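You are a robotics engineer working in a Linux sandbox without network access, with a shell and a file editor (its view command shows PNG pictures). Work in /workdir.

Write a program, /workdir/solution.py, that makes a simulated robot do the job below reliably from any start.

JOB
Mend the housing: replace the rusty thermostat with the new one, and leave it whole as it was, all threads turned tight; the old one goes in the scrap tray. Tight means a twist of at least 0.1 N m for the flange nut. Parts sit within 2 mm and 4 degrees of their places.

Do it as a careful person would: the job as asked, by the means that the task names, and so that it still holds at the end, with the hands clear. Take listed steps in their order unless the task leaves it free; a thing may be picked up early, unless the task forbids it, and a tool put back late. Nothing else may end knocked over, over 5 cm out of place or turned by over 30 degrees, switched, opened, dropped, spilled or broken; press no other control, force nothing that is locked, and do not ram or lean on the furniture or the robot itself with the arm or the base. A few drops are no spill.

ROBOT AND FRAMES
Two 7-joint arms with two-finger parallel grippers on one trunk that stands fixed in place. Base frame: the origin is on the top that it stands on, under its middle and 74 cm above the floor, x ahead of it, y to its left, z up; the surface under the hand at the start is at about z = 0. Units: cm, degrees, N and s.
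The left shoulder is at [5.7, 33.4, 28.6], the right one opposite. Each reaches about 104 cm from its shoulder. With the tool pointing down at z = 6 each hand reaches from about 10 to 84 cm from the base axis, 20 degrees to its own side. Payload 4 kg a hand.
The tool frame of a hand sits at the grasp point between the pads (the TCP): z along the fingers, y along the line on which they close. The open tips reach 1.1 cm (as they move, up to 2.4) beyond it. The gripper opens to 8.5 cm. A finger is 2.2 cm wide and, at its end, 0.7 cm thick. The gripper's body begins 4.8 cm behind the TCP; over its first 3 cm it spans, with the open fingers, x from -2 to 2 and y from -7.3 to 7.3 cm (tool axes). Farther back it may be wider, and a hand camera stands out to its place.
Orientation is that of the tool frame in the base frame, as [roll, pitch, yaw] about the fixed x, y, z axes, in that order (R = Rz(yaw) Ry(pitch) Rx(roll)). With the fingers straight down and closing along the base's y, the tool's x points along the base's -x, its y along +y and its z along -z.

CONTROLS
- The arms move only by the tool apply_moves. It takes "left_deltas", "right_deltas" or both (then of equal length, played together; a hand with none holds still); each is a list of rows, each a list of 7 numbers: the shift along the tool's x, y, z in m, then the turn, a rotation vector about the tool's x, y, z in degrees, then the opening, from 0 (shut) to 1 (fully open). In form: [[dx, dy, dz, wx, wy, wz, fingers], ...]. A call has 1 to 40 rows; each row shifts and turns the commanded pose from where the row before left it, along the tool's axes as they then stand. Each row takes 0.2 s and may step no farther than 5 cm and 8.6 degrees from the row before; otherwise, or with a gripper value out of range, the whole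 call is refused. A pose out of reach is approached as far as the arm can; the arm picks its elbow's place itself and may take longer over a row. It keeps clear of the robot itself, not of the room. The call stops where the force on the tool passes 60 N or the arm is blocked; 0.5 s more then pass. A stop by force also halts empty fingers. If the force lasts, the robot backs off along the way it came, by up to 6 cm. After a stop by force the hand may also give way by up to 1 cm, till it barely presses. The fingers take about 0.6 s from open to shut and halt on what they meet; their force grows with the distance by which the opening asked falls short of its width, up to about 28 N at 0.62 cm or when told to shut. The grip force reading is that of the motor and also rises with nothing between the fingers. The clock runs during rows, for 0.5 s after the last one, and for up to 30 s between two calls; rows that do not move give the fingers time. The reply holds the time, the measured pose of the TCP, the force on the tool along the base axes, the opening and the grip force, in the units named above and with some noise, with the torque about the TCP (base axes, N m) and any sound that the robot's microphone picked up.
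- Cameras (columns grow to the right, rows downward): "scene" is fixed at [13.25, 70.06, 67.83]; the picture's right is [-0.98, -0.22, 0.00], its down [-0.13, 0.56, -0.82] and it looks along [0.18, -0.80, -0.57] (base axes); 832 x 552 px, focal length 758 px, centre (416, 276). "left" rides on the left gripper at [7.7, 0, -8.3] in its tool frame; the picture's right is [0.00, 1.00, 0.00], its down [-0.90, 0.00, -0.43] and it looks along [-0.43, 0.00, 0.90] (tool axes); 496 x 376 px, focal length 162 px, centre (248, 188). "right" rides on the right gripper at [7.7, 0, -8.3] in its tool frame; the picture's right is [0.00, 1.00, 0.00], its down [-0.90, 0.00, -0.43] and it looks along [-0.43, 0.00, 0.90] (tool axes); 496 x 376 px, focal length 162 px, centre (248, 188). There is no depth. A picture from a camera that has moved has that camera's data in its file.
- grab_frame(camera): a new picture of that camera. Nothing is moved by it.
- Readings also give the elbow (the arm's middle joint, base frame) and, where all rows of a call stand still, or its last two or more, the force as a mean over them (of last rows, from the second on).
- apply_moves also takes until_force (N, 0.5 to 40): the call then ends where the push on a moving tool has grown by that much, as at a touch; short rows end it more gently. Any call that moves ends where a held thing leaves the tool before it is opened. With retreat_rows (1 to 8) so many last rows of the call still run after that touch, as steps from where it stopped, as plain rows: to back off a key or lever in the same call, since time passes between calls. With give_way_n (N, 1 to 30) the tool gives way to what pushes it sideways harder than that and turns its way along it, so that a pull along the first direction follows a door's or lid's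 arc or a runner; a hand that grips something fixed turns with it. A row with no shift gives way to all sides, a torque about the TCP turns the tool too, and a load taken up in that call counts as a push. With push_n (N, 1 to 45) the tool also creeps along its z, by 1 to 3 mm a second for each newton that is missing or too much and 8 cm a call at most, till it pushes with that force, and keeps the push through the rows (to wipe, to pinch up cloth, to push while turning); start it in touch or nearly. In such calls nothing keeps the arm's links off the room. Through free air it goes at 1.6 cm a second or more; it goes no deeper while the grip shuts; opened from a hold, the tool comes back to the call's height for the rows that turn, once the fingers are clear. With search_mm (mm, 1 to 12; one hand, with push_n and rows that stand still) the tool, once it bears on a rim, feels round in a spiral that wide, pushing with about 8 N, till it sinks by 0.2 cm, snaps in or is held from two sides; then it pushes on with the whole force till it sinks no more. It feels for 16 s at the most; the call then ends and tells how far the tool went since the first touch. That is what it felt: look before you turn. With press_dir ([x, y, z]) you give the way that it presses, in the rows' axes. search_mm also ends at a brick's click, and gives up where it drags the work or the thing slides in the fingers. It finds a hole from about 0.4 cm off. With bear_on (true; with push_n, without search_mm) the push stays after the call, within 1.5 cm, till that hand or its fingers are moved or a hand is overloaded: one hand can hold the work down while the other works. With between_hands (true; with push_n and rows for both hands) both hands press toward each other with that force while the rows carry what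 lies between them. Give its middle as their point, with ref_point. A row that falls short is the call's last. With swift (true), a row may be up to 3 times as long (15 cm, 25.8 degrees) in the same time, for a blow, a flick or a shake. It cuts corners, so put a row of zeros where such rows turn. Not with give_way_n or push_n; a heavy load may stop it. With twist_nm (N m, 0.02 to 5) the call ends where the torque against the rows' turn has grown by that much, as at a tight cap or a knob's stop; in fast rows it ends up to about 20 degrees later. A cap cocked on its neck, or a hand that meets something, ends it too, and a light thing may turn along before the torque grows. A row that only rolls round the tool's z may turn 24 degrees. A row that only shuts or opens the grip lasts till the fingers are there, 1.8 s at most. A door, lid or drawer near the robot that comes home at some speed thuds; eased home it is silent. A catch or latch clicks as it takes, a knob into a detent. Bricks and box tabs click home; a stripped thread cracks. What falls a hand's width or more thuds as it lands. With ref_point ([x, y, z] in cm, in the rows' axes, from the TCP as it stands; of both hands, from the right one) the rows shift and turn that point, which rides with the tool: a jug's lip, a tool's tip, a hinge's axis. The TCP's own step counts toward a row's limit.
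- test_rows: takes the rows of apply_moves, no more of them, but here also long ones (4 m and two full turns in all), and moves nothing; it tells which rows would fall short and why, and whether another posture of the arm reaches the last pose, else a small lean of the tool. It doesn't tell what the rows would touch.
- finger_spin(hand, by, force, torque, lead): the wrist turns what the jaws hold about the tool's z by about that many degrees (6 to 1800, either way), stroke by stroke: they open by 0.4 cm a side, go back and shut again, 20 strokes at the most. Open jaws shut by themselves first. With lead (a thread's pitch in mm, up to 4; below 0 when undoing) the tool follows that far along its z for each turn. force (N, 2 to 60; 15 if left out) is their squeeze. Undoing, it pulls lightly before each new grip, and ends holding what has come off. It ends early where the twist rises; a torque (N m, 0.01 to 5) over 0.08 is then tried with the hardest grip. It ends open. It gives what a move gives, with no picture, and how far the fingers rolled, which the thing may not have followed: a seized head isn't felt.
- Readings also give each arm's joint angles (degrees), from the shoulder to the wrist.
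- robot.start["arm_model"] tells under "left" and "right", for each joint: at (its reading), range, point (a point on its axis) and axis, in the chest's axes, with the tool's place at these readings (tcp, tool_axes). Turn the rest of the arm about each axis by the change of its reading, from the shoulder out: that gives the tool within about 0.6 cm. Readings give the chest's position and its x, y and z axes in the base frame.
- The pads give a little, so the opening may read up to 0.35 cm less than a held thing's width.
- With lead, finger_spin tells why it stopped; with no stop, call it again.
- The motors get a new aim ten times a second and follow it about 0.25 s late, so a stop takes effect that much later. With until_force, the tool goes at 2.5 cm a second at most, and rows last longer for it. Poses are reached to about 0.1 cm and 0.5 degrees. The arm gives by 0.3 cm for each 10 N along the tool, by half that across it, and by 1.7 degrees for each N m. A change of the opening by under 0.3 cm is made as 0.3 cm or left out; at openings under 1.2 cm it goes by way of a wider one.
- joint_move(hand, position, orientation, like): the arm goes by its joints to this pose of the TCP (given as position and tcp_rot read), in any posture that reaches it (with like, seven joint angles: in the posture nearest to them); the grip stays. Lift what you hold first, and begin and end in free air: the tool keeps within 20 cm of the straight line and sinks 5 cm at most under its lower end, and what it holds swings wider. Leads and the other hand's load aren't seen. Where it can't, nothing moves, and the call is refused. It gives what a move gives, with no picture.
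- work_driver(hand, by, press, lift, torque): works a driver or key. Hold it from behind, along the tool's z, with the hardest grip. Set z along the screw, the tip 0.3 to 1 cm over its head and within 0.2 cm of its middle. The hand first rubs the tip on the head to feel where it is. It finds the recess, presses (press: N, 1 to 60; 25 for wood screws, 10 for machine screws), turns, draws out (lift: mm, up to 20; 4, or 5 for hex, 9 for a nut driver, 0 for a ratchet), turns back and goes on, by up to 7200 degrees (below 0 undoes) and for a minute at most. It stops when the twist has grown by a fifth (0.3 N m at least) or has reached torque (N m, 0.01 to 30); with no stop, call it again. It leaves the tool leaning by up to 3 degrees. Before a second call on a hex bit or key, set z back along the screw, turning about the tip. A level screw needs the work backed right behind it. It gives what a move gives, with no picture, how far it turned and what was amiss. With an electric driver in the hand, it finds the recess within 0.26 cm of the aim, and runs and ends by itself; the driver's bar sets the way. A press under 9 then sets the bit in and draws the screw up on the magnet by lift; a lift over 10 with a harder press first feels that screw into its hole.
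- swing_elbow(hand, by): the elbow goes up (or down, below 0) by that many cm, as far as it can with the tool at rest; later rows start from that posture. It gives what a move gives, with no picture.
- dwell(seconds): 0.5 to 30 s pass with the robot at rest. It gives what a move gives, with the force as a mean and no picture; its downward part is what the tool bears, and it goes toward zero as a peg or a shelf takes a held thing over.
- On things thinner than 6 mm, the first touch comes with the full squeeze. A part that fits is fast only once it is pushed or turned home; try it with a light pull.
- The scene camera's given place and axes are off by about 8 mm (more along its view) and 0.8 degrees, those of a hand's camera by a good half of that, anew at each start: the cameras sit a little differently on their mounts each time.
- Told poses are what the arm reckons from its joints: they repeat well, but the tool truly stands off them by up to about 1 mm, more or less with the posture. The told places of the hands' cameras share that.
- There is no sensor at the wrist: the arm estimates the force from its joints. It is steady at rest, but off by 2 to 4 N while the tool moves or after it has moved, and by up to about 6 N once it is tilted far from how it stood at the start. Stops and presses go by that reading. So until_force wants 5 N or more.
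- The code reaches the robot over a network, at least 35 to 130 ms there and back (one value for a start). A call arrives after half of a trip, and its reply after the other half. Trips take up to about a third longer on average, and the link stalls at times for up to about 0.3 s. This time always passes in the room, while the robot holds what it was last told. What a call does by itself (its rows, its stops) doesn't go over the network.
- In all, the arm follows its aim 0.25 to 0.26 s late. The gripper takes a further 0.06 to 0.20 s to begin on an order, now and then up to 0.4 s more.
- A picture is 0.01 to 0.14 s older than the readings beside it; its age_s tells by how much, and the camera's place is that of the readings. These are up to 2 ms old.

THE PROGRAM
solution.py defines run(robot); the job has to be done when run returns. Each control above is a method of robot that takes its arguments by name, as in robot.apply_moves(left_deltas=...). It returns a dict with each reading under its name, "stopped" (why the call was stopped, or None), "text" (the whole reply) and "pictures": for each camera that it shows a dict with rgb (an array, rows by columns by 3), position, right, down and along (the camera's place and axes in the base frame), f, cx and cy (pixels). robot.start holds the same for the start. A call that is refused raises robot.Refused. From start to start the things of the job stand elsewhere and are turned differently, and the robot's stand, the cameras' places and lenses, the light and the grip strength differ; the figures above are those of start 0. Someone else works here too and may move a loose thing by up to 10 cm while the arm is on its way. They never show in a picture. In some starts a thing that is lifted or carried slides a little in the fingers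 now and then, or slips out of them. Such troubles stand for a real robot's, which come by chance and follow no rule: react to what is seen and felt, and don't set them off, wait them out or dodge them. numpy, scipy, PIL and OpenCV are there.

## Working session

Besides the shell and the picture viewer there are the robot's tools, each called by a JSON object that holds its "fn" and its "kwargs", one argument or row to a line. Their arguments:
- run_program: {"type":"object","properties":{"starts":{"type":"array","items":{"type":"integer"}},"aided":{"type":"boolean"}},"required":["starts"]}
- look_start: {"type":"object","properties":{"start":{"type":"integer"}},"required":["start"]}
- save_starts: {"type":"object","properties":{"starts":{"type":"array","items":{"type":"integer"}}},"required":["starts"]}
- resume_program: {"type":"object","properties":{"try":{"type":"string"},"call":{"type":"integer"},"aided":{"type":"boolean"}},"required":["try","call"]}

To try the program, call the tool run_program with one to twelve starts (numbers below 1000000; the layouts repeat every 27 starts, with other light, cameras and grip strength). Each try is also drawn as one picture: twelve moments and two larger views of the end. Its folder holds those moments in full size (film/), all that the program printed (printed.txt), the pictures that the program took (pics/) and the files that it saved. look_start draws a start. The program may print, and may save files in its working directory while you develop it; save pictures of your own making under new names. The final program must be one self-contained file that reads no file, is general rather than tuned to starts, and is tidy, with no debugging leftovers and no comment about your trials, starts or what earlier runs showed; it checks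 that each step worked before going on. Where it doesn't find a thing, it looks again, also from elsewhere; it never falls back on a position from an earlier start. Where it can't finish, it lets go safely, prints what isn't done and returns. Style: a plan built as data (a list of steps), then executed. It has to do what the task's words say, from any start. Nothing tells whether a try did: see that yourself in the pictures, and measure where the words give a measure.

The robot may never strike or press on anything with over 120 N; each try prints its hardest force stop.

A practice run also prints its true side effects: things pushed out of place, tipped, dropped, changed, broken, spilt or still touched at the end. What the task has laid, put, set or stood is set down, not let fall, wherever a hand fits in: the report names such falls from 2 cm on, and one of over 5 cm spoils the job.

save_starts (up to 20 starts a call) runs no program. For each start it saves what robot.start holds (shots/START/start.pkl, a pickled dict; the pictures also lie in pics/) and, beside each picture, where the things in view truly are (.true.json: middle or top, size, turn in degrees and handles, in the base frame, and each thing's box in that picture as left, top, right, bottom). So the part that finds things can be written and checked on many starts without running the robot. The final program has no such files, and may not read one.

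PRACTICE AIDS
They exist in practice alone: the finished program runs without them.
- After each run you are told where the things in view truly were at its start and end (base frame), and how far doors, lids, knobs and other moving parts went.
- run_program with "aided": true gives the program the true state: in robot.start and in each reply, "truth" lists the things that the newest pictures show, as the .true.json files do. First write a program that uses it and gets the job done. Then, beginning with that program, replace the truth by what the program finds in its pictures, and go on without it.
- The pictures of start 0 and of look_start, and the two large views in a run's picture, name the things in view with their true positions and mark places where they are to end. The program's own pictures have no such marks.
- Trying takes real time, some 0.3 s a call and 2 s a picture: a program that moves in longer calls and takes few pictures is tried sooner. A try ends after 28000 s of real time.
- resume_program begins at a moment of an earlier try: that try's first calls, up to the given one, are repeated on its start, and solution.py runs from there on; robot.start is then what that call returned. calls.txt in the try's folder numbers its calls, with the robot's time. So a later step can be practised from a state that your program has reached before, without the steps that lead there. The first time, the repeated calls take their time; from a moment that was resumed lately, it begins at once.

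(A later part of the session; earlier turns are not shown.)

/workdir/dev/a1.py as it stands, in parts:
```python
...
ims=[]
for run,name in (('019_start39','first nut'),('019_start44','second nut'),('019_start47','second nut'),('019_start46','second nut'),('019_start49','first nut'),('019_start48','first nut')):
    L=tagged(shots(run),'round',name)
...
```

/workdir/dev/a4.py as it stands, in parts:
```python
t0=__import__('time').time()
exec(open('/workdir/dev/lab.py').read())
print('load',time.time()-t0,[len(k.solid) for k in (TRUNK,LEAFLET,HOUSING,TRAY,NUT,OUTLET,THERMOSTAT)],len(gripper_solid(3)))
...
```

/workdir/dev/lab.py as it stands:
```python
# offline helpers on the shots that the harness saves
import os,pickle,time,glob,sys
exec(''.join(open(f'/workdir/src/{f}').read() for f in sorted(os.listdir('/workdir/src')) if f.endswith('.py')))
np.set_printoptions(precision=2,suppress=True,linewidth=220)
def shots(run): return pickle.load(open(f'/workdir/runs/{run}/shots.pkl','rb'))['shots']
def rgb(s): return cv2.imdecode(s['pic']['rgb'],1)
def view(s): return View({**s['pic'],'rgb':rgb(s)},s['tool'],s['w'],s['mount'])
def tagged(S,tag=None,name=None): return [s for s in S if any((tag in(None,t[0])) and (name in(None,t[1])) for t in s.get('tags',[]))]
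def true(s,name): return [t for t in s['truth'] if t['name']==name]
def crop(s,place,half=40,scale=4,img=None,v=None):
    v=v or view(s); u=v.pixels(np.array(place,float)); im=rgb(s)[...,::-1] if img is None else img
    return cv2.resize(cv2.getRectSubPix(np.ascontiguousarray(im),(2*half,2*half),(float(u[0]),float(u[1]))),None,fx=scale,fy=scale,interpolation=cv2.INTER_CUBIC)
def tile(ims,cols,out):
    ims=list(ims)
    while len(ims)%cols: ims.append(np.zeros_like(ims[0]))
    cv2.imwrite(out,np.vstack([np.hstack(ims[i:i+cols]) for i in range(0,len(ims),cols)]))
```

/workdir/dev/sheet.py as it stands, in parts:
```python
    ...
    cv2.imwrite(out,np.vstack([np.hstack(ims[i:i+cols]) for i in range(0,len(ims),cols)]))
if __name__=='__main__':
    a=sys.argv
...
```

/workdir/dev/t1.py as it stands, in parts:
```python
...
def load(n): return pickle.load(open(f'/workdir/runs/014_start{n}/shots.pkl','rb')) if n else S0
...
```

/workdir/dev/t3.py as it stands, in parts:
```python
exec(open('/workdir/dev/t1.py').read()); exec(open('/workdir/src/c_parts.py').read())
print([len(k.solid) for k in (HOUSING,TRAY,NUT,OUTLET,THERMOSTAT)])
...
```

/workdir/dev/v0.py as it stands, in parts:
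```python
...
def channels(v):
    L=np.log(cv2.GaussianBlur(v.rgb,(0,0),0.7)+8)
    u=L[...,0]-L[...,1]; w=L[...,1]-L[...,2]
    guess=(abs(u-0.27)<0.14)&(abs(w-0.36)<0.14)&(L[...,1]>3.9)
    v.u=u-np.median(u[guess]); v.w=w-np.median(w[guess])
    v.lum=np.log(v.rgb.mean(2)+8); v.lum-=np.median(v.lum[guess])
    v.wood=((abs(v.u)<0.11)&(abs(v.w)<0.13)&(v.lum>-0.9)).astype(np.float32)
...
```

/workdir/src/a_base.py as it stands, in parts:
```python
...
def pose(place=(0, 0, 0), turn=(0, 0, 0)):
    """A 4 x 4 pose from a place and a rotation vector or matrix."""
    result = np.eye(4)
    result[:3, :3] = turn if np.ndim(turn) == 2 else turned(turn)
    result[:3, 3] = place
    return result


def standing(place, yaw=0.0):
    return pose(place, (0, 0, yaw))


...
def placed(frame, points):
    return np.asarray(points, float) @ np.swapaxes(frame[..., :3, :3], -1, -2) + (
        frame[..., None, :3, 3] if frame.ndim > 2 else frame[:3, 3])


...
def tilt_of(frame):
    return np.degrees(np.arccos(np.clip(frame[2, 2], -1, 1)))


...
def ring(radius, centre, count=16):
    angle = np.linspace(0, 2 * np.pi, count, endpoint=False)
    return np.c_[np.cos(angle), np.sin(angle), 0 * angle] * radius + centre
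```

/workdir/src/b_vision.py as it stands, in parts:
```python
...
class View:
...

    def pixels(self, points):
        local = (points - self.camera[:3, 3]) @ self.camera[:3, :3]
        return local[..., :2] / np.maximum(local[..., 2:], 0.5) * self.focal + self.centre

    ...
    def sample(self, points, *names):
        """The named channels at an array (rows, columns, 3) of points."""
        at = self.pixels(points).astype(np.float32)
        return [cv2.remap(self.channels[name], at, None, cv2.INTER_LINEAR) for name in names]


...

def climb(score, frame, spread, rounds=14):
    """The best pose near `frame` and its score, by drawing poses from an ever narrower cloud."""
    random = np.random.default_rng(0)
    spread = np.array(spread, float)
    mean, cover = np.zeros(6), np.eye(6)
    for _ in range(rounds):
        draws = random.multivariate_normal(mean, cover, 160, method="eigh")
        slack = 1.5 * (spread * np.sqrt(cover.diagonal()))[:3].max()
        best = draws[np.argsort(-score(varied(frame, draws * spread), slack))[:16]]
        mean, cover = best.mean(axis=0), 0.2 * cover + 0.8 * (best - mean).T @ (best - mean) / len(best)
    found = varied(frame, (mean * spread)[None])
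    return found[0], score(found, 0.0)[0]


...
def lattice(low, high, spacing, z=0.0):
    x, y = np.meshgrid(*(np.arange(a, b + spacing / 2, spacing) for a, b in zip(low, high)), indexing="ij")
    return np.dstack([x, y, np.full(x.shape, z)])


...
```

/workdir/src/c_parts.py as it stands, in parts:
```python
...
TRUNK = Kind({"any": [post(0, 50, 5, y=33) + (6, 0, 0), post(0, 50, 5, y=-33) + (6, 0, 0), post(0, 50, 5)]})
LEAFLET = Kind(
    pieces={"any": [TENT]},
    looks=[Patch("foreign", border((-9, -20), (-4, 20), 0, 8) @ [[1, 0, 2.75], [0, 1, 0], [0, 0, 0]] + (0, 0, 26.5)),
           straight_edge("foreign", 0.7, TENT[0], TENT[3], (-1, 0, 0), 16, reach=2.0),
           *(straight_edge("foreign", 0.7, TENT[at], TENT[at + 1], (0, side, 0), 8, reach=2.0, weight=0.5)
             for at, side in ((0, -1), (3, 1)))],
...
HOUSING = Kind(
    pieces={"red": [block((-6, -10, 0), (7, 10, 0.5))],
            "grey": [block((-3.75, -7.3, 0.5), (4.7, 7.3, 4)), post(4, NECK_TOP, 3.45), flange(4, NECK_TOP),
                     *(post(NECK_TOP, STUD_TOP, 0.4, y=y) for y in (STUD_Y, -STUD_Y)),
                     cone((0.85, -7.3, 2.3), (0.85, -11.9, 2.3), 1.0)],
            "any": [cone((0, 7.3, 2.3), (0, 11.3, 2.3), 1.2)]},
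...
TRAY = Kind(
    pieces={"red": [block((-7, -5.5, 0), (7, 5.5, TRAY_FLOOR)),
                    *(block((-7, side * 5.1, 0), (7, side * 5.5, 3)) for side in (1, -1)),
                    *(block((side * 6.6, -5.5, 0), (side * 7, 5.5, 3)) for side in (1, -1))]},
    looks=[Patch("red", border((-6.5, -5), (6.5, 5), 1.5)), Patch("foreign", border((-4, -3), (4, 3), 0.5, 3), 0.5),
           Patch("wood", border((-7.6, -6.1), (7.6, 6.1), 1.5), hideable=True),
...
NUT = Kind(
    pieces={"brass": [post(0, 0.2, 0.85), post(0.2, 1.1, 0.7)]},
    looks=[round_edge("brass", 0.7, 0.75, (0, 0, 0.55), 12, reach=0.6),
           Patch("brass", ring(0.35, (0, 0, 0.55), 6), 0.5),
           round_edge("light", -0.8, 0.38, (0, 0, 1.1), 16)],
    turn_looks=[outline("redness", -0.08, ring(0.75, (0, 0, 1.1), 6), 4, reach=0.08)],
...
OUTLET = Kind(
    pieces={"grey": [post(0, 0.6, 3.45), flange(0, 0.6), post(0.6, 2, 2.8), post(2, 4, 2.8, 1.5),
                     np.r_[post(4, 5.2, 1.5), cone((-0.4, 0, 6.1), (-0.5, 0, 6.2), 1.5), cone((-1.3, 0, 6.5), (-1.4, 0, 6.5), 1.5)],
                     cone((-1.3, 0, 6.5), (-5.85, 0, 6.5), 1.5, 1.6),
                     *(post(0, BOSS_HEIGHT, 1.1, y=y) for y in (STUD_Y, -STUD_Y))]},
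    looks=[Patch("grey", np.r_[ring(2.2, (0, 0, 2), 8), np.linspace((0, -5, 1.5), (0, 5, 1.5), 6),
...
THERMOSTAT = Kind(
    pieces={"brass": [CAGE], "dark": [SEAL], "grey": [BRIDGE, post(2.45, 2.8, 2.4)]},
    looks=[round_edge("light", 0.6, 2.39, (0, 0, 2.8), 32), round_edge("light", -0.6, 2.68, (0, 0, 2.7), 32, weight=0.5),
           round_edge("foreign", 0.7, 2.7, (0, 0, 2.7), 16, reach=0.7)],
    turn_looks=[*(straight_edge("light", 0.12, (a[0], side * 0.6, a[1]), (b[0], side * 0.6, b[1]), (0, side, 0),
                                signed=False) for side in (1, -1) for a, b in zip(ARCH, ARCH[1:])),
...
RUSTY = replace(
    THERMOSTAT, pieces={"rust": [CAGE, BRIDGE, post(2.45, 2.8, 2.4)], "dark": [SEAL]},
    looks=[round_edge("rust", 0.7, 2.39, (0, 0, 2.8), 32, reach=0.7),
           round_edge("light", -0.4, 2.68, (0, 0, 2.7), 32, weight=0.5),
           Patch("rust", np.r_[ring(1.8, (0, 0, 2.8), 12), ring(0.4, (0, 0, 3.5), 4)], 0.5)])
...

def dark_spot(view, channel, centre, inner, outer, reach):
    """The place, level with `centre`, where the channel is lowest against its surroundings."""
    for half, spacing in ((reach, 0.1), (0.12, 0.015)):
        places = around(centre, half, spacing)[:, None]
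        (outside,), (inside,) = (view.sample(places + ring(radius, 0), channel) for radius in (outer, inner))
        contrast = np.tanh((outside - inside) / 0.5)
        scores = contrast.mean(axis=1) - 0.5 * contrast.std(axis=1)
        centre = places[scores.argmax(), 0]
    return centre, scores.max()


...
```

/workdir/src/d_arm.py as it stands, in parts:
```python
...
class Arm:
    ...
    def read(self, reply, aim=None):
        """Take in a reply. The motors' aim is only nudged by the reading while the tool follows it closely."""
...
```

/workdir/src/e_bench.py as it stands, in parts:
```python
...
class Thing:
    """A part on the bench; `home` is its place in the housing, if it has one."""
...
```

```bash
cd /workdir && python3 - <<'E'
import pickle
s=pickle.load(open('/workdir/shots/0/start.pkl','rb')) if __import__('os').path.exists('/workdir/shots/0/start.pkl') else None
import glob
s=s or pickle.load(open(sorted(glob.glob('/workdir/shots/*/start.pkl'))[0],'rb'))
for side in ('right','left'):
    print(side, s['arm_model'][side]['range'], s['arm_model'][side]['at'])
E
ls runs | tail -30; for r in runs/018_*; do echo $r; grep -h "TROUBLE" $r/log.txt | cut -c1-90; done; ls runs/018_start27; cat runs/018_start27/printed.txt
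```

```text
right [[-175.0, 175.0], [-126.0, 126.0], [-175.0, 175.0], [2.0, 145.0], [-175.0, 175.0], [-117.0, 117.0], [-175.0, 175.0]] [-10.32, 18.97, -49.15, 82.26, 14.25, 85.15, 141.61]
left [[-175.0, 175.0], [-126.0, 126.0], [-175.0, 175.0], [2.0, 145.0], [-175.0, 175.0], [-117.0, 117.0], [-175.0, 175.0]] [-38.21, 20.25, -61.24, 81.96, 17.62, 88.02, 157.9]
016_start22
016_start3
016_start9
017_start0
017_start10
017_start20
018_start27
018_start28
018_start29
018_start30
018_start31
018_start32
018_start33
018_start34
018_start35
018_start36
018_start37
018_start38
019_start39
019_start40
019_start41
019_start42
019_start43
019_start44
019_start45
019_start46
019_start47
019_start48
019_start49
019_start50
runs/018_start27
runs/018_start28
  608.5 #150 TROUBLE the new thermostat slipped out [('new thermostat', [22.9, 22.7, 2.3],
  644.2 #180 TROUBLE the outlet isn't where it was [('new thermostat', [31.0, 10.9, 7.0], 
  648.5 #185 TROUBLE the right hand has no free way [('new thermostat', [31.0, 10.9, 7.0],
runs/018_start29
runs/018_start30
runs/018_start31
runs/018_start32
runs/018_start33
runs/018_start34
  513.7 #80 TROUBLE the second nut slipped out [('new thermostat', [30.4, 31.2, 2.3], 0), 
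  595.8 #133 TROUBLE the new thermostat isn't where it was [('new thermostat', [24.7, 31.1
  602.5 #138 TROUBLE the right hand didn't arrive: out of reach [('new thermostat', [24.7,
  605.6 #141 TROUBLE the right hand didn't arrive: out of reach [('new thermostat', [24.7,
  608.6 #144 TROUBLE the right hand didn't arrive: out of reach [('new thermostat', [24.7,
  610.4 #146 TROUBLE the right hand didn't arrive: out of reach [('new thermostat', [24.7,
runs/018_start35
runs/018_start36
  572.5 #129 TROUBLE the rusty thermostat slipped out [('new thermostat', [27.9, 15.4, 2.3
runs/018_start37
  618.2 #160 TROUBLE the outlet isn't where it was [('new thermostat', [26.0, 11.1, 7.0], 
runs/018_start38
  604.4 #154 TROUBLE the outlet isn't where it was [('new thermostat', [36.0, 5.9, 7.0], 0
calls.txt
film
film.png
log.txt
pics
printed.txt
shots.pkl
solution.py
end 1087.5 s, 229 calls, 54 pictures, cpu 11
```

```bash
cd /workdir && cat > dev/a5.py <<'E'
exec(open('/workdir/dev/lab.py').read())
for run in sorted(glob.glob('/workdir/runs/019_*')):
    run=os.path.basename(run); S=shots(run)
    for name in ("first nut","second nut","outlet","rusty thermostat","new thermostat"):
        L=tagged(S,'lookout',name); R=tagged(S,'round',name)
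        if not R: continue
        c=[t for t in R[0]['tags'] if t[0]=='round'][0][2]
        tt=min([t for s in R for t in s['truth']],key=lambda t:np.linalg.norm(np.subtract(t['centre'],c)))
        print(run,name,len(L),len(R),{k:v for k,v in tt.items() if k not in('box','name')})
E
python3 dev/a5.py | cut -c1-260
```

```text
019_start39 first nut 2 4 {'centre': [25.8, 25.2, 0.8], 'size': [1.7, 1.7, 1.1], 'yaw': 124.0, 'tilt': 103, 'foot_top_z': [-0.5, 2.0]}
019_start39 second nut 2 4 {'centre': [44.9, 6.3, 0.8], 'size': [1.7, 1.7, 1.1], 'yaw': -115.0, 'tilt': 103, 'foot_top_z': [-0.5, 2.0]}
019_start39 outlet 2 3 {'centre': [24.8, 7.1, 3.7], 'size': [11.8, 9.3, 8.1], 'yaw': -96.0, 'tilt': 66, 'foot_top_z': [-3.8, 11.1]}
019_start40 first nut 2 4 {'centre': [39.1, 19.4, 0.6], 'size': [1.7, 1.7, 1.1], 'yaw': -108.0, 'tilt': 0, 'foot_top_z': [0.0, 1.1]}
019_start40 second nut 2 4 {'centre': [45.7, 3.7, 0.6], 'size': [1.7, 1.7, 1.1], 'yaw': 39.0, 'tilt': 0, 'foot_top_z': [0.0, 1.1]}
019_start41 first nut 2 4 {'centre': [38.5, 26.5, 0.9], 'size': [1.7, 1.7, 1.1], 'yaw': -79.0, 'tilt': 36, 'foot_top_z': [-0.1, 2.0]}
019_start41 second nut 2 3 {'centre': [14.9, 0.1, 0.8], 'size': [1.7, 1.7, 1.1], 'yaw': 158.0, 'tilt': 103, 'foot_top_z': [-0.2, 1.7]}
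019_start41 outlet 2 4 {'centre': [48.4, 28.0, 3.0], 'size': [11.8, 9.3, 8.1], 'yaw': -32.0, 'tilt': 112, 'foot_top_z': [-4.4, 10.5]}
019_start41 rusty thermostat 2 4 {'centre': [36.0, 16.0, 7.0], 'size': [5.4, 5.4, 4.6], 'yaw': -86.0, 'tilt': 0, 'foot_top_z': [4.7, 9.3]}
019_start41 new thermostat 2 3 {'centre': [23.9, 21.9, 2.4], 'size': [5.4, 5.4, 4.6], 'yaw': 85.0, 'tilt': 66, 'foot_top_z': [-2.0, 6.8]}
019_start42 first nut 2 4 {'centre': [41.4, 20.3, 1.2], 'size': [1.7, 1.7, 1.1], 'yaw': -66.0, 'tilt': 0, 'foot_top_z': [0.6, 1.7]}
019_start42 second nut 2 4 {'centre': [47.6, 11.1, 0.6], 'size': [1.7, 1.7, 1.1], 'yaw': -75.0, 'tilt': 0, 'foot_top_z': [0.0, 1.1]}
019_start42 outlet 2 4 {'centre': [27.1, 6.2, 4.3], 'size': [11.8, 9.3, 8.1], 'yaw': -102.0, 'tilt': 7, 'foot_top_z': [-0.5, 9.1]}
019_start42 rusty thermostat 2 4 {'centre': [50.9, -10.2, 2.4], 'size': [5.4, 5.4, 4.6], 'yaw': -172.0, 'tilt': 66, 'foot_top_z': [-1.0, 5.8]}
019_start42 new thermostat 2 4 {'centre': [39.0, 43.5, 2.4], 'size': [5.4, 5.4, 4.6], 'yaw': 20.0, 'tilt': 66, 'foot_top_z': [-1.7, 6.5]}
019_start43 first nut 2 3 {'centre': [20.6, 21.0, 0.8], 'size': [1.7, 1.7, 1.1], 'yaw': 109.0, 'tilt': 103, 'foot_top_z': [-0.5, 2.0]}
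019_start43 second nut 2 2 {'centre': [7.3, 7.6, 0.8], 'size': [1.7, 1.7, 1.1], 'yaw': -120.0, 'tilt': 103, 'foot_top_z': [-0.5, 2.0]}
019_start43 outlet 2 4 {'centre': [26.7, 13.2, 4.3], 'size': [11.8, 9.3, 8.1], 'yaw': -84.0, 'tilt': 7, 'foot_top_z': [-0.4, 8.9]}
019_start43 rusty thermostat 2 4 {'centre': [40.4, 2.1, 2.5], 'size': [5.4, 5.4, 4.6], 'yaw': -92.0, 'tilt': 10, 'foot_top_z': [-0.2, 5.3]}
019_start43 new thermostat 2 4 {'centre': [46.8, 23.4, 2.4], 'size': [5.4, 5.4, 4.6], 'yaw': 85.0, 'tilt': 66, 'foot_top_z': [-1.8, 6.6]}
019_start44 first nut 2 4 {'centre': [46.9, 17.7, 0.6], 'size': [1.7, 1.7, 1.1], 'yaw': 33.0, 'tilt': 0, 'foot_top_z': [0.0, 1.1]}
019_start44 second nut 2 4 {'centre': [28.5, -2.9, 0.8], 'size': [1.7, 1.7, 1.1], 'yaw': -96.0, 'tilt': 103, 'foot_top_z': [-0.5, 2.0]}
019_start44 outlet 2 2 {'centre': [16.4, -16.3, 2.7], 'size': [11.8, 9.3, 8.1], 'yaw': -45.0, 'tilt': 135, 'foot_top_z': [-5.4, 10.8]}
019_start44 rusty thermostat 2 4 {'centre': [46.0, -3.1, 2.4], 'size': [5.4, 5.4, 4.6], 'yaw': 86.0, 'tilt': 67, 'foot_top_z': [-2.0, 6.8]}
019_start44 new thermostat 2 3 {'centre': [23.2, 2.4, 2.3], 'size': [5.4, 5.4, 4.6], 'yaw': -96.0, 'tilt': 0, 'foot_top_z': [0.0, 4.6]}
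019_start45 first nut 2 4 {'centre': [34.5, 30.7, 0.8], 'size': [1.7, 1.7, 1.1], 'yaw': 139.0, 'tilt': 103, 'foot_top_z': [-0.5, 2.0]}
019_start45 second nut 2 4 {'centre': [36.6, 3.9, 0.6], 'size': [1.7, 1.7, 1.1], 'yaw': -111.0, 'tilt': 0, 'foot_top_z': [0.0, 1.1]}
019_start46 first nut 2 3 {'centre': [12.8, 8.4, 0.8], 'size': [1.7, 1.7, 1.1], 'yaw': -107.0, 'tilt': 103, 'foot_top_z': [-0.5, 2.0]}
019_start46 second nut 2 4 {'centre': [34.0, 2.6, 5.2], 'size': [1.7, 1.7, 1.1], 'yaw': 172.0, 'tilt': 103, 'foot_top_z': [4.2, 6.1]}
019_start46 outlet 2 2 {'centre': [18.7, 16.6, 4.0], 'size': [11.8, 9.3, 8.1], 'yaw': -61.0, 'tilt': 0, 'foot_top_z': [0.0, 8.1]}
019_start47 first nut 2 4 {'centre': [38.3, 12.3, 0.6], 'size': [1.7, 1.7, 1.1], 'yaw': -94.0, 'tilt': 0, 'foot_top_z': [0.0, 1.1]}
019_start47 second nut 2 4 {'centre': [45.6, -3.5, 0.6], 'size': [1.7, 1.7, 1.1], 'yaw': -68.0, 'tilt': 180, 'foot_top_z': [0.0, 1.1]}
019_start48 first nut 2 4 {'centre': [48.6, 32.6, 0.8], 'size': [1.7, 1.7, 1.1], 'yaw': 73.0, 'tilt': 103, 'foot_top_z': [-0.5, 2.0]}
019_start48 second nut 2 4 {'centre': [41.2, 4.5, 0.8], 'size': [1.7, 1.7, 1.1], 'yaw': -80.0, 'tilt': 103, 'foot_top_z': [-0.2, 1.7]}
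019_start48 outlet 2 4 {'centre': [41.9, 2.6, 4.0], 'size': [11.8, 9.3, 8.1], 'yaw': -128.0, 'tilt': 0, 'foot_top_z': [0.0, 8.1]}
019_start49 first nut 2 4 {'centre': [40.1, 13.0, 0.8], 'size': [1.7, 1.7, 1.1], 'yaw': 27.0, 'tilt': 103, 'foot_top_z': [-0.5, 2.0]}
019_start49 second nut 2 4 {'centre': [48.1, -2.4, 0.6], 'size': [1.7, 1.7, 1.1], 'yaw': 107.0, 'tilt': 0, 'foot_top_z': [0.0, 1.1]}
019_start49 outlet 2 4 {'centre': [46.5, 5.2, 3.0], 'size': [11.8, 9.3, 8.1], 'yaw': -83.0, 'tilt': 119, 'foot_top_z': [-4.9, 10.9]}
019_start49 rusty thermostat 2 4 {'centre': [27.3, -8.9, 2.3], 'size': [5.4, 5.4, 4.6], 'yaw': -106.0, 'tilt': 0, 'foot_top_z': [0.0, 4.6]}
019_start49 new thermostat 2 4 {'centre': [24.5, -1.4, 2.1], 'size': [5.4, 5.4, 4.6], 'yaw': -109.0, 'tilt': 139, 'foot_top_z': [-1.4, 5.6]}
019_start50 first nut 2 4 {'centre': [41.3, 27.7, 0.6], 'size': [1.7, 1.7, 1.1], 'yaw': -70.0, 'tilt': 0, 'foot_top_z': [0.0, 1.1]}
019_start50 second nut 2 4 {'centre': [32.2, -12.3, 0.6], 'size': [1.7, 1.7, 1.1], 'yaw': -139.0, 'tilt': 0, 'foot_top_z': [0.0, 1.1]}
019_start50 outlet 2 2 {'centre': [13.1, 3.2, 3.0], 'size': [11.8, 9.3, 8.1], 'yaw': -116.0, 'tilt': 112, 'foot_top_z': [-4.4, 10.5]}
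019_start50 rusty thermostat 2 4 {'centre': [40.6, -12.0, 2.3], 'size': [5.4, 5.4, 4.6], 'yaw': -111.0, 'tilt': 0, 'foot_top_z': [0.0, 4.6]}
019_start50 new thermostat 2 2 {'centre': [18.4, 11.3, 2.3], 'size': [5.4, 5.4, 4.6], 'yaw': -133.0, 'tilt': 0, 'foot_top_z': [0.0, 4.6]}
```

```bash
cd /workdir && ls -la src dev/out | head -50 && cat > dev/a6.py <<'E'
exec(open('/workdir/dev/lab.py').read())
ims=[]
for run,name in [('019_start39','outlet'),('019_start41','outlet'),('019_start44','outlet'),('019_start42','rusty thermostat'),('019_start41','new thermostat'),('019_start49','new thermostat')]:
    S=shots(run); R=tagged(S,'round',name); c=[t for t in R[0]['tags'] if t[0]=='round'][0][2]
    row=[crop(s,c,60,2) for s in R]
    while len(row)<4: row.append(np.zeros_like(row[0]))
    ims+=row
tile(ims,4,'/workdir/dev/out/a6.png')
E
python3 dev/a6.py
```

```text
dev/out:
total 45672
drwxr-xr-x 2 agent agent     4096 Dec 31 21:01 .
drwxr-xr-x 4 agent agent     4096 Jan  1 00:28 ..
-rw-r--r-- 1 agent agent  1337316 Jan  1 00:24 a1.png
-rw-r--r-- 1 agent agent     2149 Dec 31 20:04 mounts.pkl
-rw-r--r-- 1 agent agent     2317 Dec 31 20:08 mounts2.pkl
-rw-r--r-- 1 agent agent 45410737 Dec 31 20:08 s0.pkl

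src:
total 68
drwxr-xr-x 2 agent agent  4096 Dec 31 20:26 .
drwxr-xr-x 8 agent agent  4096 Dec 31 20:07 ..
-rw-r--r-- 1 agent agent  2547 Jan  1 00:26 a_base.py
-rw-r--r-- 1 agent agent  8026 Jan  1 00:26 b_vision.py
-rw-r--r-- 1 agent agent  9685 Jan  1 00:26 c_parts.py
-rw-r--r-- 1 agent agent  8787 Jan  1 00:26 d_arm.py
-rw-r--r-- 1 agent agent  7137 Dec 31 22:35 e_bench.py
-rw-r--r-- 1 agent agent 14604 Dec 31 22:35 f_job.py
```

View /workdir/dev/out/a6.png

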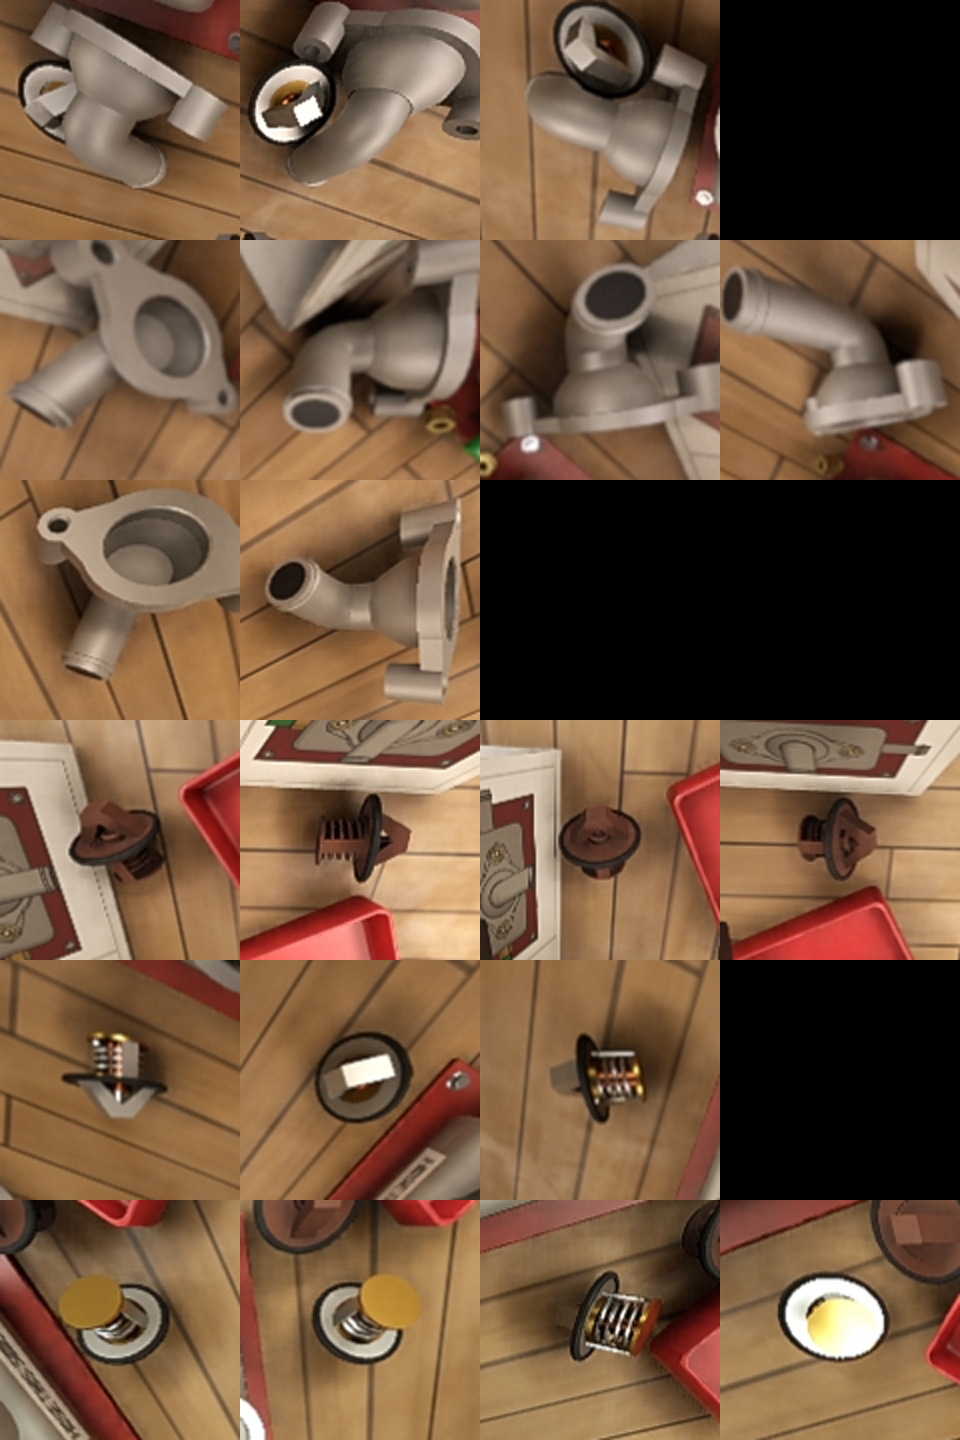

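```bash
cd /workdir && python3 - <<'E'
import re
p='src/c_parts.py'; s=open(p).read()
s=s.replace('''def dark_spot(view''','''def silhouette(outlines, shape):
    """A mask of convex pieces, each given by the pixels of its corners."""
    mask = np.zeros(shape, np.uint8)
    for corners in outlines:
        cv2.fillConvexPoly(mask, cv2.convexHull(np.int32(16 * corners)), 1, shift=4)
    return mask


def signs(view, kind, others):
    """How much each pixel speaks for (1) or against (-1) a part of this kind, once the other things are allowed for."""
    def covered(*colours):
        pieces = [placed(other.pose, piece) for other in others for colour in {*(colours or other.kind.pieces)}
                  for piece in other.kind.pieces.get(colour, ())]
        mask = silhouette([view.pixels(piece) for piece in pieces if view.depth(piece).max() > 1], wood.shape)
        return cv2.dilate(mask, np.ones((5, 5), np.uint8))

    wood = view.channels["wood"]
    hidden = covered()
    sign = np.max([(1 - wood) * (1 - hidden),
                   *(view.channels[colour] * (1 - covered(colour, "any")) for colour in kind.pieces)], axis=0)
    return np.float32((sign - (1 - sign) * np.where(hidden, 0.15, wood)) * view.channels["seen"])


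def likely_places(kind, views, others, places, count):
    """Where the views show blobs of about a part's size that no other thing accounts for, the clearest first."""
    scores, sights = np.zeros(len(places)), np.full(len(places), 0.5)
    for view, chunk in product(views, np.array_split(np.arange(len(places)), 4)):
        if chunk[0] == 0:
            view.channels["signs"] = signs(view, kind, others)
        facing = view.camera[:3, :3].T
        core, seen = view.sample(places[chunk, None] + np.r_[ring(0.2, 0, 3), ring(0.45, 0, 6)] * kind.radius @ facing, "signs", "seen")
        halo, = view.sample(places[chunk, None] + ring(1.4 * kind.radius, 0, 10) @ facing, "signs")
        scores[chunk] += (core.mean(axis=1) - np.maximum(halo, 0).mean(axis=1)) * seen.mean(axis=1)
        sights[chunk] += seen.mean(axis=1)
    scores /= sights
    found = []
    while len(found) < count and scores.max() > 0.1:
        found.append((places[scores.argmax()], scores.max()))
        scores[np.linalg.norm(places - found[-1][0], axis=1) < 2 + kind.radius] = 0
    return found


def match_shape(kind, views, others, place, turns):
    """The pose near `place` whose outline covers a part's signs best, starting from each turn, and its score."""
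    size, windows = 64, []
    for view in views:
        zoom = size / (3.6 * kind.radius + 1) * view.depth(place) / view.focal
        corner = size / 2 - zoom * view.pixels(place)
        window = cv2.warpAffine(signs(view, kind, others), np.c_[zoom * np.eye(2), corner], (size, size))
        windows.append((view, zoom, corner, window))
    ends = np.cumsum([len(body) for body in kind.bodies])[:-1]

    def masks(poses):
        points = placed(poses, kind.corners - kind.middle)
        for view, zoom, corner, window in windows:
            pixels = view.pixels(points) * zoom + corner
            yield np.array([silhouette(outlines, window.shape) for outlines in zip(*np.split(pixels, ends, axis=1))]), window

    def score(poses, slack=0.0):
        return sum(mask.reshape(len(poses), -1) @ window.ravel() for mask, window in masks(poses))

    seeds = np.array([pose(place, turn) for turn in turns])
    shift = 0.2 + 0.15 * kind.radius
    seeds = [climb(score, seeds[at], (shift, shift, shift, 20, 20, 20), 5, 60) for at in np.argsort(-score(seeds))[:8]]
    seeds = sorted(seeds, key=lambda seed: -seed[1])[:3]
    found = [climb(score, frame, (shift / 2, shift / 2, shift / 2, 10, 10, 10), 12, 100) for frame, _ in seeds]
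    best, gain = max(found, key=lambda item: item[1])
    return best @ pose(-kind.middle), gain / sum(mask.sum() for mask, _ in masks(best[None])), [(tilt_of(f), g / gain) for f, g in found]


def dark_spot(view''')
open(p,'w').write(s)
p='src/b_vision.py'; s=open(p).read()
s=s.replace('''    def pixels(self, points):''','''    def depth(self, points):
        return (points - self.camera[:3, 3]) @ self.camera[:3, 2]

    def pixels(self, points):''')
s=s.replace('def climb(score, frame, spread, rounds=14):','def climb(score, frame, spread, rounds=14, count=160):')
s=s.replace('cover, 160, method','cover, count, method').replace('slack))[:16]]','slack))[:max(count // 10, 10)]]')
open(p,'w').write(s)
E
cat > dev/a7.py <<'E'
exec(open('/workdir/dev/lab.py').read())
KINDS={"housing":HOUSING,"tray":TRAY,"first nut":NUT,"second nut":NUT,"outlet":OUTLET,"rusty thermostat":RUSTY,"new thermostat":THERMOSTAT}
def cases(only=None):
  for run in sorted(glob.glob('/workdir/runs/019_*')):
    run=os.path.basename(run); S=shots(run); fitted={}
    for name in ("first nut","second nut","outlet","rusty thermostat","new thermostat"):
        L=tagged(S,'lookout',name); R=tagged(S,'round',name)
        if not R: continue
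        c=[t for t in R[0]['tags'] if t[0]=='round'][0][2]
        tt=min([t for s in R for t in s['truth']],key=lambda t:np.linalg.norm(np.subtract(t['centre'],c)))
        others=[Thing(n,KINDS[n],pose=p) for n,(p,k,f) in R[0]['things'].items() if p is not None and n!=name]
        for o in others:
            if o.name in fitted: o.pose=fitted[o.name]
        lf=[t for s in R+L+S for t in true(s,'leaflet')][0]
        others+=[Thing('l',LEAFLET,pose=standing((*lf['centre'][:2],0),lf['yaw']+90)),Thing('t',TRUNK,pose=np.eye(4))]
        if only and not any(o in name for o in only): continue
        yield run,name,KINDS[name],L,R,c,tt,others,fitted
def centre(kind,F): return placed(F,(kind.corners.min(0)+kind.corners.max(0))/2)
def draw(s,kind,F,c,half,scale):
    v=view(s); im=np.ascontiguousarray(rgb(s)[...,::-1]); u=v.pixels(np.array(c)); out=crop(s,c,half,scale,v=v)
    m=silhouette([(v.pixels(placed(F,b))-u+half)*scale-0.5 for b in kind.bodies],out.shape[:2])
    cv2.drawContours(out,cv2.findContours(m,cv2.RETR_LIST,cv2.CHAIN_APPROX_NONE)[0],-1,(0,255,0),1); return out
if __name__=='__main__':
  ims=[]
  for run,name,kind,L,R,c,tt,others,fitted in cases(sys.argv[1:]):
    t0=time.time()
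    places=lattice((4,-46),(60,56),0.4*kind.radius,kind.middle[2]).reshape(-1,3)
    lp=likely_places(kind,[view(s) for s in L],others,places,3); t1=time.time()
    start=min([p for p,_ in lp]+[c+(0.8,0,0)],key=lambda p:np.linalg.norm(p-c) if np.linalg.norm(p-c)>0.81 or np.linalg.norm(p-c)<0.79 else 3)
    F,sc,alts=match_shape(kind,[view(s) for s in R],others,start,Rotation.random(300,0).as_matrix()); fitted[name]=F
    print(run[-2:],name[:8],[(round(float(np.linalg.norm((p-c)[:2])),1),round(float(s),2)) for p,s in lp],f'|{len(R)} err',centre(kind,F)-c,f"tilt {tilt_of(F):.0f}/{tt['tilt']} sc {sc:.2f}",[(int(a),round(float(b),2)) for a,b in alts],f'{t1-t0:.1f} {time.time()-t1:.1f}s',flush=True)
    row=[draw(s,kind,F,c,*((20,4) if kind is NUT else (40,2) if kind is not OUTLET else (80,1))) for s in R]
    ims+=row+[np.zeros_like(row[0])]*(4-len(row))
  tile(ims,8,'/workdir/dev/out/a7.png')
E
python3 dev/a7.py
```

```text
39 first nu [(0.1, 0.51), (53.6, 0.47), (47.5, 0.41)] |4 err [-0.06 -0.08 -0.1 ] tilt 77/103 sc 0.64 [(76, 1.0), (77, 1.0), (76, 1.0)] 0.1 0.4s
39 second n [(0.1, 0.59), (25.1, 0.42), (32.0, 0.39)] |4 err [ 0.13 -0.08 -0.17] tilt 76/103 sc 0.63 [(75, 1.0), (75, 1.0), (76, 1.0)] 0.1 0.4s
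39 outlet [(5.5, 0.34), (43.7, 0.16), (32.7, 0.13)] |3 err [ 2.88  0.98 -1.36] tilt 72/66 sc 0.63 [(71, 1.0), (150, 0.98), (150, 0.97)] 0.0 1.3s
40 first nu [(0.1, 0.59), (36.7, 0.35), (39.9, 0.32)] |4 err [ 0.05 -0.05 -0.04] tilt 3/0 sc 0.73 [(3, 1.0), (3, 1.0), (3, 1.0)] 0.1 0.5s
40 second n [(0.2, 0.64), (51.1, 0.42), (38.1, 0.35)] |4 err [-0.03 -0.04 -0.34] tilt 129/0 sc 0.75 [(128, 1.0), (129, 1.0), (172, 1.0)] 0.1 0.5s
41 first nu [(0.2, 0.73), (28.5, 0.4), (26.2, 0.3)] |4 err [-0.02  0.07 -0.27] tilt 53/36 sc 0.54 [(52, 1.0), (136, 0.99), (133, 1.0)] 0.1 0.5s
41 second n [(0.4, 0.62), (53.0, 0.34), (38.9, 0.31)] |3 err [-0.17 -0.08 -0.24] tilt 97/103 sc 0.75 [(97, 1.0), (97, 1.0), (97, 1.0)] 0.1 0.4s
41 outlet [(2.3, 0.42), (74.2, 0.37)] |4 err [ 0.   -0.31 -0.33] tilt 115/112 sc 0.39 [(114, 1.0), (114, 1.0), (116, 1.0)] 0.0 1.7s
41 rusty th [(0.7, 0.68), (62.0, 0.46), (66.1, 0.45)] |4 err [ 0.04 -0.08 -0.23] tilt 1/0 sc 0.70 [(0, 1.0), (1, 1.0), (1, 1.0)] 0.0 0.9s
41 new ther [(67.0, 0.47), (22.6, 0.41), (68.5, 0.4)] |3 err [ 0.21 -0.11 -0.67] tilt 119/66 sc 0.22 [(119, 1.0), (120, 0.98), (118, 1.0)] 0.0 0.5s
42 first nu [(38.0, 0.36), (39.5, 0.3), (41.5, 0.28)] |4 err [-0.09 -0.08 -0.15] tilt 105/0 sc 0.36 [(105, 1.0), (105, 1.0), (105, 1.0)] 0.1 0.4s
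42 second n [(0.2, 0.48), (30.1, 0.44), (48.2, 0.37)] |4 err [ 0.01 -0.01 -0.29] tilt 86/0 sc 0.66 [(56, 1.0), (86, 0.99), (86, 1.0)] 0.1 0.4s
42 outlet [(0.5, 0.49), (55.8, 0.38), (32.2, 0.2)] |4 err [ 0.24 -0.03 -0.3 ] tilt 4/7 sc 0.73 [(3, 1.0), (3, 1.0), (3, 1.0)] 0.0 1.5s
42 rusty th [(0.7, 0.74), (76.7, 0.53), (36.2, 0.45)] |4 err [ 0.06  0.6  -0.64] tilt 50/66 sc 0.60 [(48, 1.0), (49, 1.0), (19, 0.98)] 0.0 0.7s
42 new ther [(28.1, 0.61), (1.0, 0.59), (88.4, 0.47)] |4 err [-0.36  0.06 -0.53] tilt 130/66 sc 0.45 [(129, 1.0), (129, 1.0), (129, 0.98)] 0.0 0.7s
43 first nu [(0.4, 0.49), (32.3, 0.36), (31.4, 0.35)] |3 err [-0.01  0.04 -0.11] tilt 77/103 sc 0.38 [(76, 1.0), (77, 0.99), (77, 1.0)] 0.1 0.3s
43 second n [(0.2, 0.76), (14.1, 0.4), (33.7, 0.31)] |2 err [-0.05  0.03 -0.15] tilt 161/103 sc 0.78 [(160, 0.99), (160, 1.0), (160, 1.0)] 0.1 0.2s
43 outlet [(0.3, 0.54), (59.3, 0.21), (61.4, 0.15)] |4 err [ 0.32 -0.01 -0.16] tilt 5/7 sc 0.71 [(4, 1.0), (3, 1.0), (4, 1.0)] 0.0 1.5s
43 rusty th [(0.3, 0.8), (48.1, 0.48), (60.3, 0.45)] |4 err [ 0.07 -0.06  0.12] tilt 17/10 sc 0.76 [(14, 1.0), (16, 1.0), (17, 1.0)] 0.0 0.7s
43 new ther [(0.5, 0.62), (14.1, 0.61), (78.8, 0.45)] |4 err [ 0.    0.21 -0.08] tilt 71/66 sc 0.59 [(71, 1.0), (110, 0.95), (111, 0.95)] 0.0 0.7s
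44 first nu [(0.5, 0.4), (43.5, 0.33), (47.3, 0.29)] |4 err [-0.06  0.05 -0.45] tilt 78/0 sc 0.43 [(77, 1.0), (77, 1.0), (121, 0.99)] 0.1 0.5s
44 second n [(0.4, 0.6), (50.5, 0.39), (27.6, 0.33)] |4 err [ 0.07 -0.01 -0.03] tilt 32/103 sc 0.67 [(32, 1.0), (75, 1.0), (32, 1.0)] 0.1 0.5s
44 outlet [(66.4, 0.44), (2.5, 0.35), (26.9, 0.25)] |2 err [-1.22 -2.55 -0.32] tilt 77/135 sc 0.61 [(76, 1.0), (76, 1.0), (90, 0.98)] 0.0 0.9s
44 rusty th [(1.2, 0.57), (52.7, 0.56), (68.7, 0.48)] |4 err [-0.32 -0.04 -0.65] tilt 126/67 sc 0.58 [(95, 0.96), (65, 0.97), (126, 1.0)] 0.0 0.7s
44 new ther [(1.1, 0.69), (14.4, 0.59), (20.6, 0.41)] |3 err [-0.28  0.11 -0.57] tilt 131/0 sc 0.64 [(132, 0.99), (131, 0.98), (131, 1.0)] 0.0 0.6s
45 first nu [(20.4, 0.49), (0.1, 0.48), (26.0, 0.43)] |4 err [ 0.05  0.02 -0.04] tilt 102/103 sc 0.69 [(102, 1.0), (102, 1.0), (102, 1.0)] 0.1 0.4s
45 second n [(0.1, 0.58), (32.3, 0.35), (53.9, 0.33)] |4 err [-0.22 -0.03 -0.24] tilt 128/0 sc 0.67 [(128, 1.0), (127, 0.99), (128, 1.0)] 0.1 0.4s
46 first nu [(0.2, 0.6), (31.3, 0.4), (6.1, 0.37)] |3 err [-0.03  0.04  0.02] tilt 88/103 sc 0.51 [(88, 0.99), (88, 1.0), (88, 0.99)] 0.1 0.3s
46 second n [(45.1, 0.42), (54.1, 0.31), (50.9, 0.3)] |4 err [ 0.04  0.05 -0.04] tilt 88/103 sc 0.23 [(88, 1.0), (87, 1.0), (87, 1.0)] 0.1 0.4s
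46 outlet [(41.0, 0.27), (1.8, 0.16)] |2 err [-5.51  6.21 -6.23] tilt 92/0 sc 0.77 [(116, 0.87), (114, 0.86), (92, 1.0)] 0.0 0.8s
47 first nu [(0.1, 0.67), (47.5, 0.39), (43.2, 0.37)] |4 err [ 0.01 -0.03 -0.24] tilt 5/0 sc 0.61 [(5, 1.0), (178, 0.98), (177, 0.98)] 0.1 0.4s
47 second n [(0.1, 0.65), (40.3, 0.38), (39.3, 0.36)] |4 err [ 0.01 -0.09  0.32] tilt 13/180 sc 0.62 [(169, 0.99), (167, 1.0), (13, 1.0)] 0.1 0.4s
48 first nu [(0.2, 0.38), (46.3, 0.35), (40.8, 0.32)] |4 err [-0.06  0.1  -0.12] tilt 74/103 sc 0.60 [(74, 1.0), (75, 1.0), (74, 1.0)] 0.1 0.4s
48 second n [(0.2, 0.56), (51.8, 0.37), (23.3, 0.34)] |4 err [-0.03  0.08 -0.2 ] tilt 78/103 sc 0.65 [(77, 1.0), (76, 1.0), (76, 1.0)] 0.1 0.4s
48 outlet [(1.8, 0.54), (48.6, 0.19)] |4 err [-0.05  0.19 -0.15] tilt 2/0 sc 0.71 [(1, 1.0), (2, 1.0), (1, 1.0)] 0.0 1.6s
49 first nu [(0.3, 0.55), (42.5, 0.33), (28.2, 0.32)] |4 err [-0.01 -0.03 -0.11] tilt 101/103 sc 0.78 [(101, 1.0), (76, 0.92), (77, 0.92)] 0.1 0.5s
49 second n [(0.1, 0.58), (42.4, 0.43), (53.0, 0.38)] |4 err [-0.09 -0.26 -0.5 ] tilt 144/0 sc 0.68 [(140, 1.0), (10, 1.0), (143, 1.0)] 0.1 0.4s
49 outlet [(52.0, 0.42), (3.5, 0.36)] |4 err [-1.39  0.46 -0.34] tilt 53/119 sc 0.51 [(56, 0.99), (54, 1.0), (53, 1.0)] 0.0 1.7s
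49 rusty th [(0.7, 0.8), (52.2, 0.49), (61.2, 0.46)] |4 err [-0.03 -0.14 -0.06] tilt 2/0 sc 0.79 [(1, 1.0), (1, 1.0), (2, 1.0)] 0.0 0.7s
49 new ther [(1.7, 0.67), (19.5, 0.66), (11.9, 0.64)] |4 err [ 0.01 -0.32  0.35] tilt 72/139 sc 0.67 [(71, 1.0), (43, 0.97), (44, 0.97)] 0.0 0.7s
50 first nu [(0.5, 0.49), (52.4, 0.45), (36.2, 0.42)] |4 err [-0.21 -0.04 -0.46] tilt 97/0 sc 0.45 [(81, 1.0), (96, 0.99), (97, 1.0)] 0.1 0.4s
50 second n [(0.2, 0.47), (57.6, 0.41), (50.5, 0.39)] |4 err [-0.11 -0.08 -0.13] tilt 5/0 sc 0.49 [(5, 1.0), (5, 1.0), (5, 1.0)] 0.1 0.4s
50 outlet [(6.8, 0.4), (43.0, 0.38)] |2 err [-2.07 -0.53  3.55] tilt 74/112 sc 0.40 [(44, 0.92), (74, 1.0), (42, 0.92)] 0.0 0.8s
50 rusty th [(1.0, 0.79), (30.9, 0.4), (15.0, 0.37)] |4 err [-0.26  0.07 -0.05] tilt 2/0 sc 0.74 [(1, 1.0), (76, 0.95), (77, 0.94)] 0.0 0.7s
50 new ther [(1.1, 0.73), (23.0, 0.56), (6.9, 0.49)] |2 err [-0.21 -0.22 -0.17] tilt 8/0 sc 0.74 [(6, 0.99), (6, 0.99), (7, 1.0)] 0.0 0.4s
```

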